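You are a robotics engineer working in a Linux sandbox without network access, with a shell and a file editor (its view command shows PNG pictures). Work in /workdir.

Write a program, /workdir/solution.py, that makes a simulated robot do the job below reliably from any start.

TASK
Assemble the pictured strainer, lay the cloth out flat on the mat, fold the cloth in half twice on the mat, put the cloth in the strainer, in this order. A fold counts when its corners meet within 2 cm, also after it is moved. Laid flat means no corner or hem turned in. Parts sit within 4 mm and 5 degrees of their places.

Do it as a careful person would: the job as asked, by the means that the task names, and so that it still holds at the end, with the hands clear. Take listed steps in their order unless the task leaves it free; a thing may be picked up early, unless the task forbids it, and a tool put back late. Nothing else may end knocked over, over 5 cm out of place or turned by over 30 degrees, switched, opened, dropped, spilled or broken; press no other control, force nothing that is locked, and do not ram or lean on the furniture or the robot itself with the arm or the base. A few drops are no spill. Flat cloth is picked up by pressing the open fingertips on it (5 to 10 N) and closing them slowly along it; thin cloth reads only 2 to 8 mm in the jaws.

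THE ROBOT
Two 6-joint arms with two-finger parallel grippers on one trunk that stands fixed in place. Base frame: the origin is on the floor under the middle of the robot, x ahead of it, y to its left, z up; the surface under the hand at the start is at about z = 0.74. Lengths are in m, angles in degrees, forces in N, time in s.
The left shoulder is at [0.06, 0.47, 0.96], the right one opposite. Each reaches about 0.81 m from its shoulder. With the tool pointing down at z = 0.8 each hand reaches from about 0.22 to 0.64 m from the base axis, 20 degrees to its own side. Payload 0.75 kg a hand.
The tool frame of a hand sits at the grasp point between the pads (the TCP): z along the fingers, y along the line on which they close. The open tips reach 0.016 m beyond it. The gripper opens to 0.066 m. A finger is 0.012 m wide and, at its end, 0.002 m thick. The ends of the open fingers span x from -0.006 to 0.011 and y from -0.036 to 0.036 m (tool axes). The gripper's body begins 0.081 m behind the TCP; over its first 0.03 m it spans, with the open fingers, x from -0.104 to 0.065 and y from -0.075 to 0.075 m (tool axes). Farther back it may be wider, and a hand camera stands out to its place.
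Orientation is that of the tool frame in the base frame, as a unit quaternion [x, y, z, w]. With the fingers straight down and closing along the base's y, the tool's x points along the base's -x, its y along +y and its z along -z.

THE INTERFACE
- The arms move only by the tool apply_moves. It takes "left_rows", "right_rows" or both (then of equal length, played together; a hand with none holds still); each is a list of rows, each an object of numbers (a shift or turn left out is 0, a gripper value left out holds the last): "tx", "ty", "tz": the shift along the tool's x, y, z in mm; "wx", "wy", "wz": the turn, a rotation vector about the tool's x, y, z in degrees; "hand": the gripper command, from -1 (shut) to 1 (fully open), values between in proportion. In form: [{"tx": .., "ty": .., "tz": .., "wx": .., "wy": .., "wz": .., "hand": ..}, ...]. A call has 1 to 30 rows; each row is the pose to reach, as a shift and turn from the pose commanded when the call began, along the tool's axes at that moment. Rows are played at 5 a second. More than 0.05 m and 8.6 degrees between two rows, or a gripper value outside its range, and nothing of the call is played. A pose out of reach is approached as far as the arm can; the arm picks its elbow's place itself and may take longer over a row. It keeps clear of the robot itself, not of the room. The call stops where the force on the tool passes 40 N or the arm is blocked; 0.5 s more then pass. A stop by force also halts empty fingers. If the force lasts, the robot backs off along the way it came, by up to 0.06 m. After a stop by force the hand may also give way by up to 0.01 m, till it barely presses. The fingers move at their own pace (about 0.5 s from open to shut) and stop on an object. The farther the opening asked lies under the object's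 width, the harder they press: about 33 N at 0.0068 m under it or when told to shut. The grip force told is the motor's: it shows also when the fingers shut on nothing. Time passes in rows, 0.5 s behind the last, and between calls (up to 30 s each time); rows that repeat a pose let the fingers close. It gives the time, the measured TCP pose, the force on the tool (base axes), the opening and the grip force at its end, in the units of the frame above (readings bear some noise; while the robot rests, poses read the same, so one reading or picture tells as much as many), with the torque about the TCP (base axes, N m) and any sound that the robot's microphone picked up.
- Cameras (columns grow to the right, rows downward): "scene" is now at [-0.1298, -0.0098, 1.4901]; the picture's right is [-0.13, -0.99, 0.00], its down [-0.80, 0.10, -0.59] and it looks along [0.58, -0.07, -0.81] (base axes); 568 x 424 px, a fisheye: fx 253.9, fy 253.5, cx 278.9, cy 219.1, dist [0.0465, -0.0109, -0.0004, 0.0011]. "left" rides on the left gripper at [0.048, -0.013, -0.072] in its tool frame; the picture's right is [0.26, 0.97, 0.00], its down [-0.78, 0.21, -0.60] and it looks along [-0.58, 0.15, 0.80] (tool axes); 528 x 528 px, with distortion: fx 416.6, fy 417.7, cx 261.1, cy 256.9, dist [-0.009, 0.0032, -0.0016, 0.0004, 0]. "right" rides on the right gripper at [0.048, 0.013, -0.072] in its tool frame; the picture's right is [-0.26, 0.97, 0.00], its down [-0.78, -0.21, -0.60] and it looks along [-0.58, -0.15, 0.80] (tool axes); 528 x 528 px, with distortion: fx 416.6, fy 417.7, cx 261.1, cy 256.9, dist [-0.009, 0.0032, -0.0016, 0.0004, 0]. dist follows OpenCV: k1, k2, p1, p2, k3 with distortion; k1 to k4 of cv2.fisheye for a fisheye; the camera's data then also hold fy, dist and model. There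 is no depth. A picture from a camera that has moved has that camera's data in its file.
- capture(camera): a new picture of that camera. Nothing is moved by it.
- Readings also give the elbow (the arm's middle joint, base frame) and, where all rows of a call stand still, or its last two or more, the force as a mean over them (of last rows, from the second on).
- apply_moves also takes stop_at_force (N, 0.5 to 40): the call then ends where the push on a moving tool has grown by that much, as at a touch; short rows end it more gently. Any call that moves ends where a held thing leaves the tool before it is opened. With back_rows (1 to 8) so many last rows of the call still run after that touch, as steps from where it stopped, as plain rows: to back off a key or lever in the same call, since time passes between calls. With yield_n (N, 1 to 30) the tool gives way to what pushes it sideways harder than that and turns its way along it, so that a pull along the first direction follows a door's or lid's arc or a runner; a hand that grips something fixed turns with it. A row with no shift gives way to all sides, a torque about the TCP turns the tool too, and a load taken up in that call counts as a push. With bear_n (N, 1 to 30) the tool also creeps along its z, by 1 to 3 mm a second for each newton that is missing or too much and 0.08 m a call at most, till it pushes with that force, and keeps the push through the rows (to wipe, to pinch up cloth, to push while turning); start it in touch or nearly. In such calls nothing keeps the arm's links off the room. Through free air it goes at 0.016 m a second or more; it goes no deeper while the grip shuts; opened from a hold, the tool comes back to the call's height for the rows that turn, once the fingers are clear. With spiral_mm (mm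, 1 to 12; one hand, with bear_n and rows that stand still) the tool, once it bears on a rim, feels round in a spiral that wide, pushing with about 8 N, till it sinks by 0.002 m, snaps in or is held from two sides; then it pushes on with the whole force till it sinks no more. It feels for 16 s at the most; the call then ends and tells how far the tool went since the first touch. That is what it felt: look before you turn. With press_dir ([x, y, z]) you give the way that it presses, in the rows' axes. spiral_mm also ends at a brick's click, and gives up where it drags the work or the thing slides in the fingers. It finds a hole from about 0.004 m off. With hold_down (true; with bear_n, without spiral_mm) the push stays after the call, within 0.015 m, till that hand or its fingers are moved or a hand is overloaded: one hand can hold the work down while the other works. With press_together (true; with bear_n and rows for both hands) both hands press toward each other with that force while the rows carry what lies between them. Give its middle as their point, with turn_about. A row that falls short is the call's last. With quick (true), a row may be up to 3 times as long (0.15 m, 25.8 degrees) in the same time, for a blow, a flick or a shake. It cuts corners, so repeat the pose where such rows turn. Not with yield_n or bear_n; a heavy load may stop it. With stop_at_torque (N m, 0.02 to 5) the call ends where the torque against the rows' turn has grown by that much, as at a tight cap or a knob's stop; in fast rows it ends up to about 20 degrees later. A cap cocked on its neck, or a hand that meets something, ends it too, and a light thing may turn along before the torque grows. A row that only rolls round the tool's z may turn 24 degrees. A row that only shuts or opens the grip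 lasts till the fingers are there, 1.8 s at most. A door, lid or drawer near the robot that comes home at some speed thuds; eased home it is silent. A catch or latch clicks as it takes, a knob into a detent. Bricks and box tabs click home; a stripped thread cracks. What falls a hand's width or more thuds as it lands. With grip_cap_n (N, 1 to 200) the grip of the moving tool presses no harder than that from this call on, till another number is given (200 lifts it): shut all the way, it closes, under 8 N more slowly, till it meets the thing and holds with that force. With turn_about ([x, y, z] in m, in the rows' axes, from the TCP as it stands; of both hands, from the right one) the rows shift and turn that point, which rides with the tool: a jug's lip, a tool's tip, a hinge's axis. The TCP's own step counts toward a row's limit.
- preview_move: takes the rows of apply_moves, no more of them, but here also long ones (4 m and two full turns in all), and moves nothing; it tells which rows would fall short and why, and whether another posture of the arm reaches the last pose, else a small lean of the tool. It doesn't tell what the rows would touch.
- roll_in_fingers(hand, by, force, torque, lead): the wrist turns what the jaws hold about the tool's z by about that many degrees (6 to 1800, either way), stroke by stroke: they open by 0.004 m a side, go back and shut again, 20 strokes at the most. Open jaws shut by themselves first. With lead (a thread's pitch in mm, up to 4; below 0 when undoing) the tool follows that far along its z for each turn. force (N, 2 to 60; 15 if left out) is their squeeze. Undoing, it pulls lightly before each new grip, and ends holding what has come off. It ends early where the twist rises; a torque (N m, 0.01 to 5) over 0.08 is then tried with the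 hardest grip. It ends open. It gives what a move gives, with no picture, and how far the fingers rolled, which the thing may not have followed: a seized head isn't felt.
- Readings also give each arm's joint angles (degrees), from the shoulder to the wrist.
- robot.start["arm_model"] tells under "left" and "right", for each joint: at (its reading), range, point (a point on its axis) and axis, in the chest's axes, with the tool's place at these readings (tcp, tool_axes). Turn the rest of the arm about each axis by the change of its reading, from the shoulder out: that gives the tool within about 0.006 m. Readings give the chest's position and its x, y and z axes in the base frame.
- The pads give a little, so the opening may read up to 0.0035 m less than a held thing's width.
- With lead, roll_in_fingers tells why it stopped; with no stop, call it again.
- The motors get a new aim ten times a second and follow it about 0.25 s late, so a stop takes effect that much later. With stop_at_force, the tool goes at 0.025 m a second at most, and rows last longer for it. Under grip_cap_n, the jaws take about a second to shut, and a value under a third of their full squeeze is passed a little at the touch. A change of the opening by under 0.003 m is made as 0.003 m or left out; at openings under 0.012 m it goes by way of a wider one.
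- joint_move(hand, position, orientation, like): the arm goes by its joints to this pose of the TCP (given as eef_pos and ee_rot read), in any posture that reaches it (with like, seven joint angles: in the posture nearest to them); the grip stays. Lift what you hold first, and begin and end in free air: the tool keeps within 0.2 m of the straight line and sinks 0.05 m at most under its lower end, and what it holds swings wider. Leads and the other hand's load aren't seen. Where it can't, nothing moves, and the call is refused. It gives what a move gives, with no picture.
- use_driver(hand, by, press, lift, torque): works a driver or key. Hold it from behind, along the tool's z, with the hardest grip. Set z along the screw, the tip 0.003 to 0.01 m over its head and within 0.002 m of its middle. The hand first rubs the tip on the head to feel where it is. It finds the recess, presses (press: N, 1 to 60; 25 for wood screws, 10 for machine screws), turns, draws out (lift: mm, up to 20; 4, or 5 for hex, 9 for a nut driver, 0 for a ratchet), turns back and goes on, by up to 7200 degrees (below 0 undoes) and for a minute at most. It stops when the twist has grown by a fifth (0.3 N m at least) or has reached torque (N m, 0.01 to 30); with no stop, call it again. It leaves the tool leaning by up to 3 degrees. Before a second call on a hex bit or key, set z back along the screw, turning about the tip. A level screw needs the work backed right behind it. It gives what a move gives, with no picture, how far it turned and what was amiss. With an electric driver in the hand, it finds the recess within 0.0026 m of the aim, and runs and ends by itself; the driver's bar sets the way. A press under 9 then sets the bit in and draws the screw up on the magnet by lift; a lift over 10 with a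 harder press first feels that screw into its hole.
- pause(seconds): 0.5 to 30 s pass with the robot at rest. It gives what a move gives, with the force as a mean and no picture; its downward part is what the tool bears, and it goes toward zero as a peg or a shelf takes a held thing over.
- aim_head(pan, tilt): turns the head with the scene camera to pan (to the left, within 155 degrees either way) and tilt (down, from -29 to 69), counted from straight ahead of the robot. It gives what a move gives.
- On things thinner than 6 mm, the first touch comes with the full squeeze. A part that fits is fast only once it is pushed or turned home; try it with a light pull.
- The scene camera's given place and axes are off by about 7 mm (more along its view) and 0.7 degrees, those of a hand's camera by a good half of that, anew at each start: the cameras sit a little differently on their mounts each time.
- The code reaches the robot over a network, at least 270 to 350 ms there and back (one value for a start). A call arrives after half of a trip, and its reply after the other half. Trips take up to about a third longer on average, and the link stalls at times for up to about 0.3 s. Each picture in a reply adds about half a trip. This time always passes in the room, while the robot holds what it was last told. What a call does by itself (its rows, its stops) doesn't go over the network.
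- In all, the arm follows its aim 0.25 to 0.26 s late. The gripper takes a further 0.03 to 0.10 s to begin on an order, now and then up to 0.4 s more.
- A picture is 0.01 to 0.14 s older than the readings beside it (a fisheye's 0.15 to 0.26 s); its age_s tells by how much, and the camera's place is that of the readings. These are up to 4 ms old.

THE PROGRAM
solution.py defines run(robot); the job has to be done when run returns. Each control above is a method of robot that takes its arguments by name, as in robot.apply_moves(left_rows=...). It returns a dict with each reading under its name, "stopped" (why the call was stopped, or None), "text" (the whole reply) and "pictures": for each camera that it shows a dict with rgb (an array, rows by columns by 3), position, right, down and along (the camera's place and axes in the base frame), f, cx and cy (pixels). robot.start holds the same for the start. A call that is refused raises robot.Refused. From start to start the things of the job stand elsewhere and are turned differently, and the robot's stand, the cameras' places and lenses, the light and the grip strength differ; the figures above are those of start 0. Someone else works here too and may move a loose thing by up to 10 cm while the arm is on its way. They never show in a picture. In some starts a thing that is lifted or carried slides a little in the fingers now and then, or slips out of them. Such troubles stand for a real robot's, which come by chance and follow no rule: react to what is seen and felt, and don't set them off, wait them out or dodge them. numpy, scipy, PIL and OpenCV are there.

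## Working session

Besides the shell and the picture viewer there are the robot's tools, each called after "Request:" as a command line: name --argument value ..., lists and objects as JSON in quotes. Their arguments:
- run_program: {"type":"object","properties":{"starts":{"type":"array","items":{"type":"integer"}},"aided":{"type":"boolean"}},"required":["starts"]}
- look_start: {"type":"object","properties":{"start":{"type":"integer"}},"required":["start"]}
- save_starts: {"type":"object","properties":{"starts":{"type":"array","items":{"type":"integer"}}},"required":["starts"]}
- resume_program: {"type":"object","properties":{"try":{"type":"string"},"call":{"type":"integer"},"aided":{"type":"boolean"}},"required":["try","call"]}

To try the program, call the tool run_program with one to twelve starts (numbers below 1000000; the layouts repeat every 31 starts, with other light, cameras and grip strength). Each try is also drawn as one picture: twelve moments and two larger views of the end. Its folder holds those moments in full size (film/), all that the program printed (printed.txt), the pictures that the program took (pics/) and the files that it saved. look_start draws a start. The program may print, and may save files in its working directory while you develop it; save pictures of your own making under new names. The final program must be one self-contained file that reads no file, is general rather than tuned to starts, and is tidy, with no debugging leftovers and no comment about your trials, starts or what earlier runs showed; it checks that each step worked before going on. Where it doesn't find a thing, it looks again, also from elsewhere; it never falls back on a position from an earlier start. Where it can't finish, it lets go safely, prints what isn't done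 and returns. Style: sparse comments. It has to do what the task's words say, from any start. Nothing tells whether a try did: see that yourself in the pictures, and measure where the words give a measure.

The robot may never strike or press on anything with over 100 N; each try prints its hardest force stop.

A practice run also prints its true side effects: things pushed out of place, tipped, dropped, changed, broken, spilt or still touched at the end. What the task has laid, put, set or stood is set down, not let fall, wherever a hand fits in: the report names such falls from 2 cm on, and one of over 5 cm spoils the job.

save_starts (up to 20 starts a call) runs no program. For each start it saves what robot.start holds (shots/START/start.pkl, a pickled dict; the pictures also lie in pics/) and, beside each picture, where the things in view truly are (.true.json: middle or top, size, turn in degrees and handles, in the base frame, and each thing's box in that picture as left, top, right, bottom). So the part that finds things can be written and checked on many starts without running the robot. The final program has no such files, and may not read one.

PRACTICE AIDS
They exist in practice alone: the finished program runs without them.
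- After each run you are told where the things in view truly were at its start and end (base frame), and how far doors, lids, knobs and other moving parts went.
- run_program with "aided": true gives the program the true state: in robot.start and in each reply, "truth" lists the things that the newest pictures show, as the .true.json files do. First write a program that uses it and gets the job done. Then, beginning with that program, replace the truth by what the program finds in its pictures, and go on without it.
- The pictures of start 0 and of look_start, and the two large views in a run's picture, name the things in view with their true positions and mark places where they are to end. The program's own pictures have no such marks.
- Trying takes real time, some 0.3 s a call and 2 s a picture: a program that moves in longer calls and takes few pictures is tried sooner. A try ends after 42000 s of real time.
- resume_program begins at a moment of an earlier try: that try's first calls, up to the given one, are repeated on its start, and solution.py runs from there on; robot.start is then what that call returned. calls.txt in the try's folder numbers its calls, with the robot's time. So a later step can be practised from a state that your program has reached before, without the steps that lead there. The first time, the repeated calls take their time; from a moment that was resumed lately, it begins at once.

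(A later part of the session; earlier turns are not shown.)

View /workdir/v/a.png

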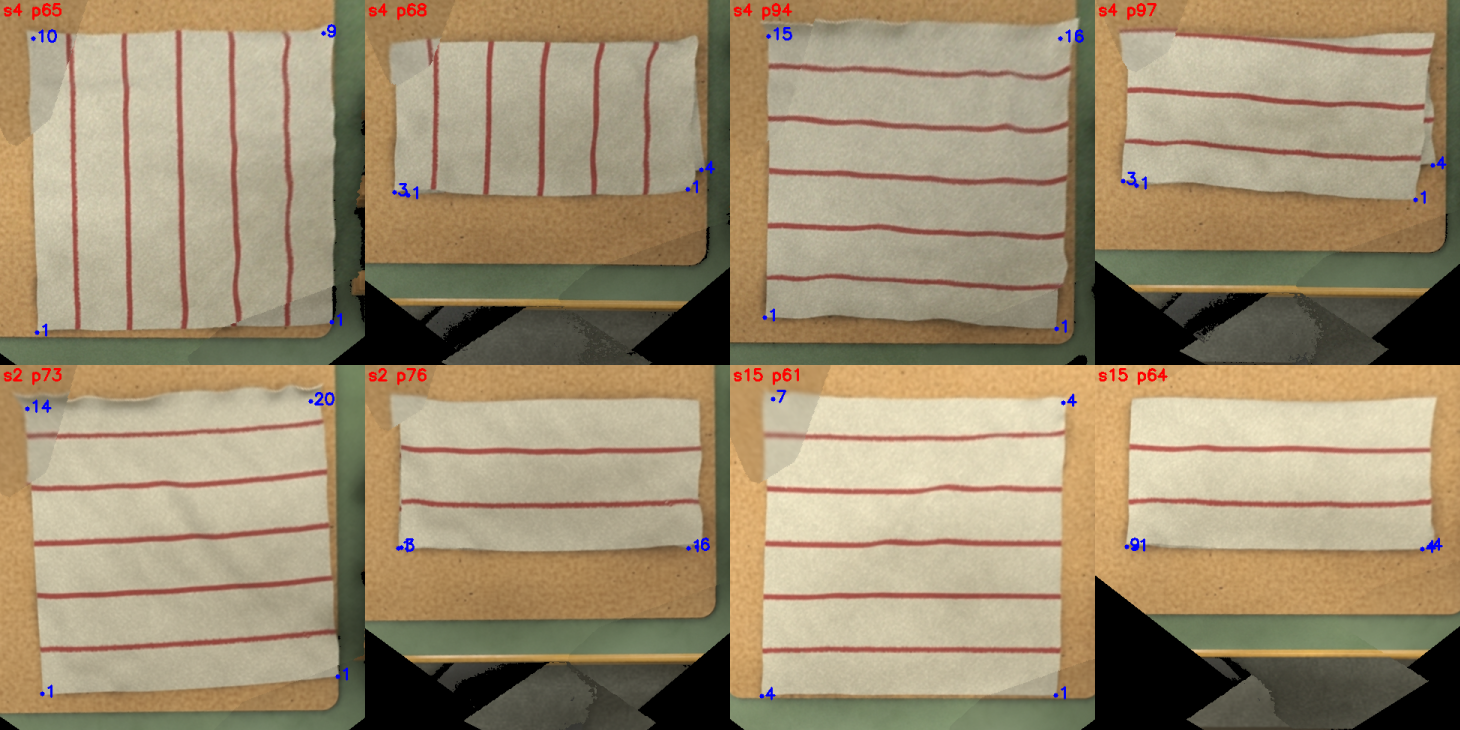

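```bash
cd /workdir && ls && wc -l src/* && cat src/10_core.py src/15_shapes.py
```

```text
an1.py
an10.py
an11.py
an12.py
an13.py
an14.py
an15.py
an16.py
an17.py
an18.py
an19.py
an2.py
an20.py
an21.py
an22.py
an23.py
an24.py
an25.py
an26.py
an27.py
an28.py
an29.py
an3.py
an30.py
an31.py
an32.py
an4.py
an40.py
an41.py
an42.py
an43.py
an44.py
an45.py
an46.py
an47.py
an48.py
an49.py
an5.py
an50.py
an6.py
an7.py
an8.py
an9.py
ba.py
build.py
calls.py
cv1.py
draw
dry.py
dry2.py
dry3.py
dry4.py
dry5.py
dry6.py
dry7.py
dry8.py
dry9.py
ds.py
ds2.py
exp
fit1.py
fit2.py
geo.py
kin.py
lint.py
mkset.py
mont.py
pics
pp.py
pv.py
replay.py
rr.sh
runs
set
shots
show_truth.py
snap.py
solution.py
sp.py
src
src_v008
src_v009
src_v018
src_v019
src_v020
src_v022
src_v023
src_v024
src_v025
src_v026
src_v033
start0
state
sumr.py
sv.py
t1.py
t10.py
t2.py
t3.py
t4.py
t5.py
t6.py
t7.py
t8.py
t9.py
t_rails.py
v
x_base.py
zc.py
   219 src/10_core.py
   143 src/15_shapes.py
   373 src/20_arm.py
   138 src/30_calibration.py
   132 src/40_parts.py
   357 src/50_assembly.py
   173 src/60_cloth_vision.py
   338 src/70_cloth.py
   268 src/75_spread.py
   321 src/78_fold.py
   253 src/85_dbg.py
    39 src/90_main.py
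  2754 total
"""Assemble the strainer, lay the cloth flat, fold it twice and put it in the strainer."""
import collections
import contextlib
import functools
import itertools

import cv2
import numpy as np
from scipy.ndimage import map_coordinates, maximum_filter1d
from scipy.spatial.transform import Rotation

TABLE = 0.74
MAT_TOP = TABLE + 0.004
UP = np.array([0.0, 0.0, 1.0])


class Failed(Exception):
    """A step that could not be completed."""


# ---------------------------------------------------------------- geometry

def unit(v):
    v = np.asarray(v, float)
    return v / np.maximum(np.linalg.norm(v, axis=-1, keepdims=True), 1e-12)


def norm(v):
    return np.linalg.norm(v, axis=-1)


def turn(rotvec):
    return cv2.Rodrigues(np.asarray(rotvec, float))[0]


def rotvec(R):
    return Rotation.from_matrix(R).as_rotvec()


def spin(degrees):
    return turn(UP * np.radians(degrees))


def heading(v):
    return np.degrees(np.arctan2(v[1], v[0]))


def toward(degrees):
    return spin(degrees)[:, 0]


def wrap(degrees, period=360):
    return (degrees + period / 2) % period - period / 2


def at(p, z):
    return np.array([p[0], p[1], z], float)


def pose(p, R=np.eye(3)):
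    T = np.eye(4)
    T[:3, :3], T[:3, 3] = R, p
    return T


def apply(T, points):
    return np.asarray(points, float) @ T[:3, :3].T + T[:3, 3]


def inverse(T):
    return pose(-T[:3, :3].T @ T[:3, 3], T[:3, :3].T)


def shifted(T, v):
    return pose(T[:3, 3] + v, T[:3, :3])


def backed(T, distance):
    return shifted(T, -T[:3, 2] * distance)


def nudged(T, x):
    """T shifted by x[:3] and turned about its own origin by x[3:], in base axes."""
    return pose(T[:3, 3] + x[:3], turn(x[3:]) @ T[:3, :3])


def difference(A, B):
    """The nudge that takes B to A."""
    return np.r_[A[:3, 3] - B[:3, 3], rotvec(A[:3, :3] @ B[:3, :3].T)]


def orthonormal(M):
    U, _, V = np.linalg.svd(np.asarray(M, float))
    return U @ V


def tool_down(yaw, lean=0.0, lean_heading=None):
    """Fingers down, the hand camera looking along yaw; the tips then swung by lean toward lean_heading."""
    axis = np.cross(toward(yaw if lean_heading is None else lean_heading), UP)
    return turn(axis * np.radians(lean)) @ spin(yaw) @ np.diag([-1.0, 1.0, -1.0])


def least_squares(residuals, x, scale=1.0, steps=5):
    """Gauss-Newton with Cauchy weights; x is in units of its prior spread about zero."""
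    x = np.array(x, float)
    for _ in range(steps):
        r = residuals(x)
        J = np.stack([(residuals(x + 1e-3 * e) - r) / 1e-3 for e in np.eye(len(x))], 1)
        w = 1 / (1 + (r / scale) ** 2)
        x -= np.linalg.solve(J.T @ (J * w[:, None]) + np.eye(len(x)), J.T @ (w * r) + x)
    return x


def disc(radius):
    size = 2 * int(round(radius)) + 1
    return cv2.getStructuringElement(cv2.MORPH_ELLIPSE, (size, size))


def blur(image, sigma):
    return cv2.GaussianBlur(np.asarray(image, np.float32), (0, 0), sigma)


def largest(mask):
    count, labels, stats, _ = cv2.connectedComponentsWithStats(mask.astype(np.uint8))
    if count < 2:
        return np.zeros(mask.shape, bool)
    return labels == 1 + np.argmax(stats[1:, cv2.CC_STAT_AREA])


# ---------------------------------------------------------------- pictures

class View:
    """One picture with its lens, its pose T and colour features."""

    def __init__(self, picture, balance, hidden=None):
        self.raw = np.asarray(picture['rgb'])[..., :3]
        axes = np.array([picture['right'], picture['down'], picture['along']]).T
        self.given = self.T = pose(picture['position'], orthonormal(axes))
        self.f = np.array([picture['f'], picture.get('fy', picture['f'])])
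        self.c = np.array([picture['cx'], picture['cy']])
        self.dist = np.array(picture['dist'], float)
        self.fisheye = picture['model'] == 'fisheye'
        self.hidden = np.zeros(self.raw.shape[:2], bool) if hidden is None else hidden
        self.develop(balance)

    def develop(self, balance):
        self.rgb = self.raw.astype(np.float32) * np.float32(balance)
        logs = np.log(blur(self.rgb, 0.5 if self.fisheye else 0.8) + 4)
        self.red = logs[..., 0] - logs[..., 1]
        self.blue = logs[..., 2] - logs[..., 1]
        self.light = logs[..., 1]
        self.dark = self.raw.max(2) < 55

    @property
    def eye(self):
        return self.T[:3, 3]

    def project(self, points):
        X = (np.asarray(points, float) - self.eye) @ self.T[:3, :3]
        d = self.dist
        if self.fisheye:
            r = np.hypot(X[..., 0], X[..., 1]) + 1e-12
            t = np.arctan2(r, X[..., 2])
            gain = t * np.polyval([d[3], d[2], d[1], d[0], 1], t * t) / r
            return X[..., :2] * gain[..., None] * self.f + self.c
        z = np.maximum(X[..., 2], 1e-3)
        x, y = X[..., 0] / z, X[..., 1] / z
        r2 = np.minimum(x * x + y * y, 2)
        k = np.polyval([d[4], d[1], d[0], 1], r2)
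        u = x * k + 2 * d[2] * x * y + d[3] * (r2 + 2 * x * x)
        v = y * k + 2 * d[3] * x * y + d[2] * (r2 + 2 * y * y)
        return np.stack([u, v], -1) * self.f + self.c

    def own_rays(self, pixels):
        K = np.array([[self.f[0], 0, self.c[0]], [0, self.f[1], self.c[1]], [0, 0, 1]])
        undistort = cv2.fisheye.undistortPoints if self.fisheye else cv2.undistortPoints
        flat = undistort(np.asarray(pixels, float).reshape(-1, 1, 2), K, self.dist).reshape(-1, 2)
        return np.c_[flat, np.ones(len(flat))]

    def land(self, own_rays, z):
        rays = own_rays @ self.T[:3, :3].T
        return self.eye + rays * ((z - self.eye[2]) / rays[:, 2])[:, None]

    @staticmethod
    def sample(image, pixels, outside=0.0):
        return map_coordinates(np.asarray(image, np.float32), [pixels[..., 1], pixels[..., 0]], order=1, cval=outside)


class Plan:
    """A level grid onto which pictures are mapped; rows run along x, columns along y."""

    def __init__(self, centre, half_x, half_y, step):
        self.step = step
        self.origin = np.array([centre[0] - half_x, centre[1] - half_y])
        self.z = centre[2]
        self.shape = (int(round(2 * half_x / step)) + 1, int(round(2 * half_y / step)) + 1)
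        self.points = self.place(np.stack(np.indices(self.shape), -1))

    def place(self, cells):
        xy = self.origin + np.asarray(cells) * self.step
        return np.concatenate([xy, np.full(xy.shape[:-1] + (1,), self.z)], -1)

    def cell(self, points):
        return (np.asarray(points)[..., :2] - self.origin) / self.step

    def map(self, view, *images):
        """The images on the grid, and last where the view sees it."""
        uv = view.project(self.points).astype(np.float32)
        maps = [cv2.remap(np.asarray(i, np.float32), uv, None, cv2.INTER_LINEAR) for i in images + (~view.hidden,)]
        return maps[:-1] + [maps[-1] > 0.99]

    def read(self, image, points):
        return View.sample(image, self.cell(points)[..., ::-1])

    def box(self, mask):
        """Middle, side lengths and heading of the smallest rectangle round the mask."""
        centre, size, angle = cv2.minAreaRect(np.argwhere(mask).astype(np.float32))
        return self.place(centre), np.array(size) * self.step, angle


# ---------------------------------------------------------------- fitting shapes to pictures

class Shape:
    """A rigid thing made of boxes (low corner, high corner; mm), with points along their edges."""

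    def __init__(self, boxes, feature, keep=None, spacing=6):
        self.boxes = np.array(boxes, float) / 1000
        self.feature = feature
        points, tangents = [], []
        for box in self.boxes:
            for axis, ends in itertools.product(range(3), itertools.product((0, 1), repeat=2)):
                length = box[1, axis] - box[0, axis]
                count = int(length * 1000 / (spacing if length > 0.04 else 3))
                edge = np.tile(box[np.insert(ends, axis, 0), range(3)], (count, 1))
                edge[:, axis] += (np.arange(count) + 0.5) * length / max(count, 1)
                points.append(edge)
                tangents.append(np.tile(np.eye(3)[axis], (count, 1)))
        points, tangents = np.concatenate(points), np.concatenate(tangents)
        kept = np.ones(len(points), bool) if keep is None else keep(points * 1000)
        self.points, self.tangents = points[kept], tangents[kept]

    def depth(self, T, eye, targets):
        """How far along the rays from the eye to the targets the thing is met (1 is at the target)."""
        origin = apply(inverse(T), eye)
        rays = apply(inverse(T), targets) - origin
        t = (self.boxes - origin)[None] / np.where(np.abs(rays) < 1e-9, 1e-9, rays)[:, None, None]
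        enter, leave = t.min(2).max(2), t.max(2).min(2)
        return np.where((enter < leave) & (leave > 0), enter, np.inf).min(1)

    def outline(self, view, T, others=()):
        """The edge points on the visible silhouette: their indices, pixels and outward pixel normals."""
        P = apply(T, self.points)
        side = unit(np.cross(self.tangents @ T[:3, :3].T, P - view.eye)) * 0.0005
        a, b = (np.isfinite(self.depth(T, view.eye, P + s * side)) for s in (1, -1))
        on = a != b
        P, side, tangents = P[on], (side * np.where(a, -1, 1)[:, None])[on], self.tangents[on] @ T[:3, :3].T
        beyond = P + side * norm(P - view.eye)[:, None] / view.f[0] * 5000
        free = ~np.isfinite(self.depth(T, view.eye, beyond))
        for shape, S in others:
            free &= shape.depth(S, view.eye, beyond) > (99 if shape.feature is self.feature else 1)
            free &= shape.depth(S, view.eye, P - side) > 1
        pixels = view.project(P)
        normals = unit(view.project(P + 0.001 * tangents) - pixels)[:, ::-1] * [1, -1]
        normals *= np.sign(((view.project(P + side) - pixels) * normals).sum(1))[:, None]
        free &= view.sample(~view.hidden, pixels) > 0.99
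        return np.flatnonzero(on)[free], pixels[free], normals[free]

    def edges(self, view, T, reach, others=(), innermost=False):
        """Where the outline is seen, up to reach (m) away: points, pixels, normals, and which sought and found run along y."""
        chosen, pixels, normals = self.outline(view, T, others)
        points, lengthwise = self.points[chosen], self.tangents[chosen, 1] > 0
        half = 1.5 if view.fisheye else 2.5
        reach = max(1.5, reach * view.f[0] / norm(T[:3, 3] - view.eye))
        k = int(2 * half)
        steps = np.arange(-int(2 * reach) - k, int(2 * reach) + k + 1) / 2
        line = pixels[:, None] + normals[:, None] * steps[None, :, None]
        value = view.sample(self.feature(view), line)
        bad = view.sample(view.hidden | view.dark, line, 1) > 0.5
        if innermost:
            value = np.minimum.accumulate(np.where(bad, 1, value), 1)
        drop = np.where(bad[:, :-2 * k] | bad[:, 2 * k:], 0, value[:, :-2 * k] - value[:, 2 * k:])
        drop += 0.3 * (value[:, k - 1:-k - 1] - value[:, k + 1:len(steps) - k + 1]) * (drop > 0)
        best = np.argmax(drop * (1 - 0.4 * (steps[k:-k] / reach) ** 2), 1)
        index = np.arange(len(points))
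        window = line[index[:, None], best[:, None] + np.arange(2 * k + 1)]
        colour = np.stack([view.sample(view.rgb[..., c], window) for c in range(3)], -1)
        contrast = colour[:, 0] - colour[:, -1]
        share = ((colour - colour[:, -1:]) * contrast[:, None]).sum(2) / ((contrast ** 2).sum(1)[:, None] + 1)
        found = window[:, 0] + normals * (np.clip(share, 0, 1).sum(1) / 2 - 0.25)[:, None]
        good = drop[index, best] > 0.45
        clear = ~bad[:, len(steps) // 2 - k] & ~bad[:, len(steps) // 2 + k]
        return points[good], found[good], normals[good], lengthwise[clear | good], lengthwise[good]

    def distance(self, T, points):
        own = apply(inverse(T), points)[:, None]
        return norm(np.maximum(np.maximum(self.boxes[:, 0] - own, own - self.boxes[:, 1]), 0)).min()


def fit(shapes, views, T, spread, reaches=(0.012, 0.006, 0.003, 0.002), others=()):
    """The pose near T that matches the views, and the share of the outline that agrees with it both ways."""
    spread, x = np.asarray(spread, float), np.zeros(6)
    pairs = list(itertools.product(shapes, views))

    def residuals(x):
        S = nudged(T, x * spread)
        return np.concatenate([misfit(view, S, edges) for (_, view), edges in zip(pairs, seen)]) / 1.5

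    for reach in reaches:
        seen = [shape.edges(view, nudged(T, x * spread), reach, others) for shape, view in pairs]
        x = least_squares(residuals, x, max(0.5, reach * 250), 3)
    sought, found = (np.concatenate([edges[k] for edges in seen]) for k in (3, 4))
    found = found[np.abs(residuals(x)) < 1]
    agree = min((found == way).sum() / max(6, (sought == way).sum()) for way in (False, True))
    dbg_fit(pairs, nudged(T, x * spread), seen, agree)  # DBG
    return nudged(T, x * spread), agree


def search(plan, image, bands, angles):
    """Best score and angle in each cell for a pattern of bands (weight, from and to |x|, from and to |y|; mm)."""
    size = int(np.hypot(max(b[2] for b in bands), max(b[4] for b in bands)) / 1000 / plan.step) + 1
    grid = np.stack(np.mgrid[-size:size + 1, -size:size + 1], -1) * plan.step * 1000
    scores = []
    for angle in angles:
        x, y = np.abs(grid @ spin(angle)[:2, :2]).transpose(2, 0, 1)
        masks = [(x >= x0) & (x <= x1) & (y >= y0) & (y <= y1) for _, x0, x1, y0, y1 in bands]
        kernel = sum(band[0] * mask / mask.sum() for band, mask in zip(bands, masks))
        scores.append(cv2.filter2D(np.float32(image), -1, np.float32(kernel), borderType=cv2.BORDER_CONSTANT))
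    return np.max(scores, 0), np.asarray(angles)[np.argmax(scores, 0)]


def best_pose(plan, score, angle, z=TABLE):
    cell = np.unravel_index(np.argmax(score), score.shape)
    return pose(at(plan.place(cell), z), spin(angle[cell])), score[cell]


def hull(plan, views, feature, alike=()):
    """The least of a feature over the views that see each cell with none of the like things in their line of sight."""
    least = np.full(plan.shape, np.inf)
    for view in views:
        value, seen = plan.map(view, feature(view))
        for shape, T in alike:
            check = seen & (value > 0.1)
            seen[check] = np.isinf(shape.depth(T, view.eye, plan.points[check]))
        least[seen] = np.minimum(least, value)[seen]
    return np.where(np.isfinite(least), least, 0)


def misfit(view, T, edges):
    points, pixels, normals = edges[:3]
    return ((view.project(apply(T, points)) - pixels) * normals).sum(1)


def ramp(value, low, high):
    return np.clip((value - low) / (high - low), 0, 1)


def woodiness(view):
    return ramp(view.red, -0.05, 0.12) * ramp(view.blue, -0.12, -0.25)


def blueness(view):
    return ramp(view.blue - 0.5 * view.red, -0.2, 0.02)
```

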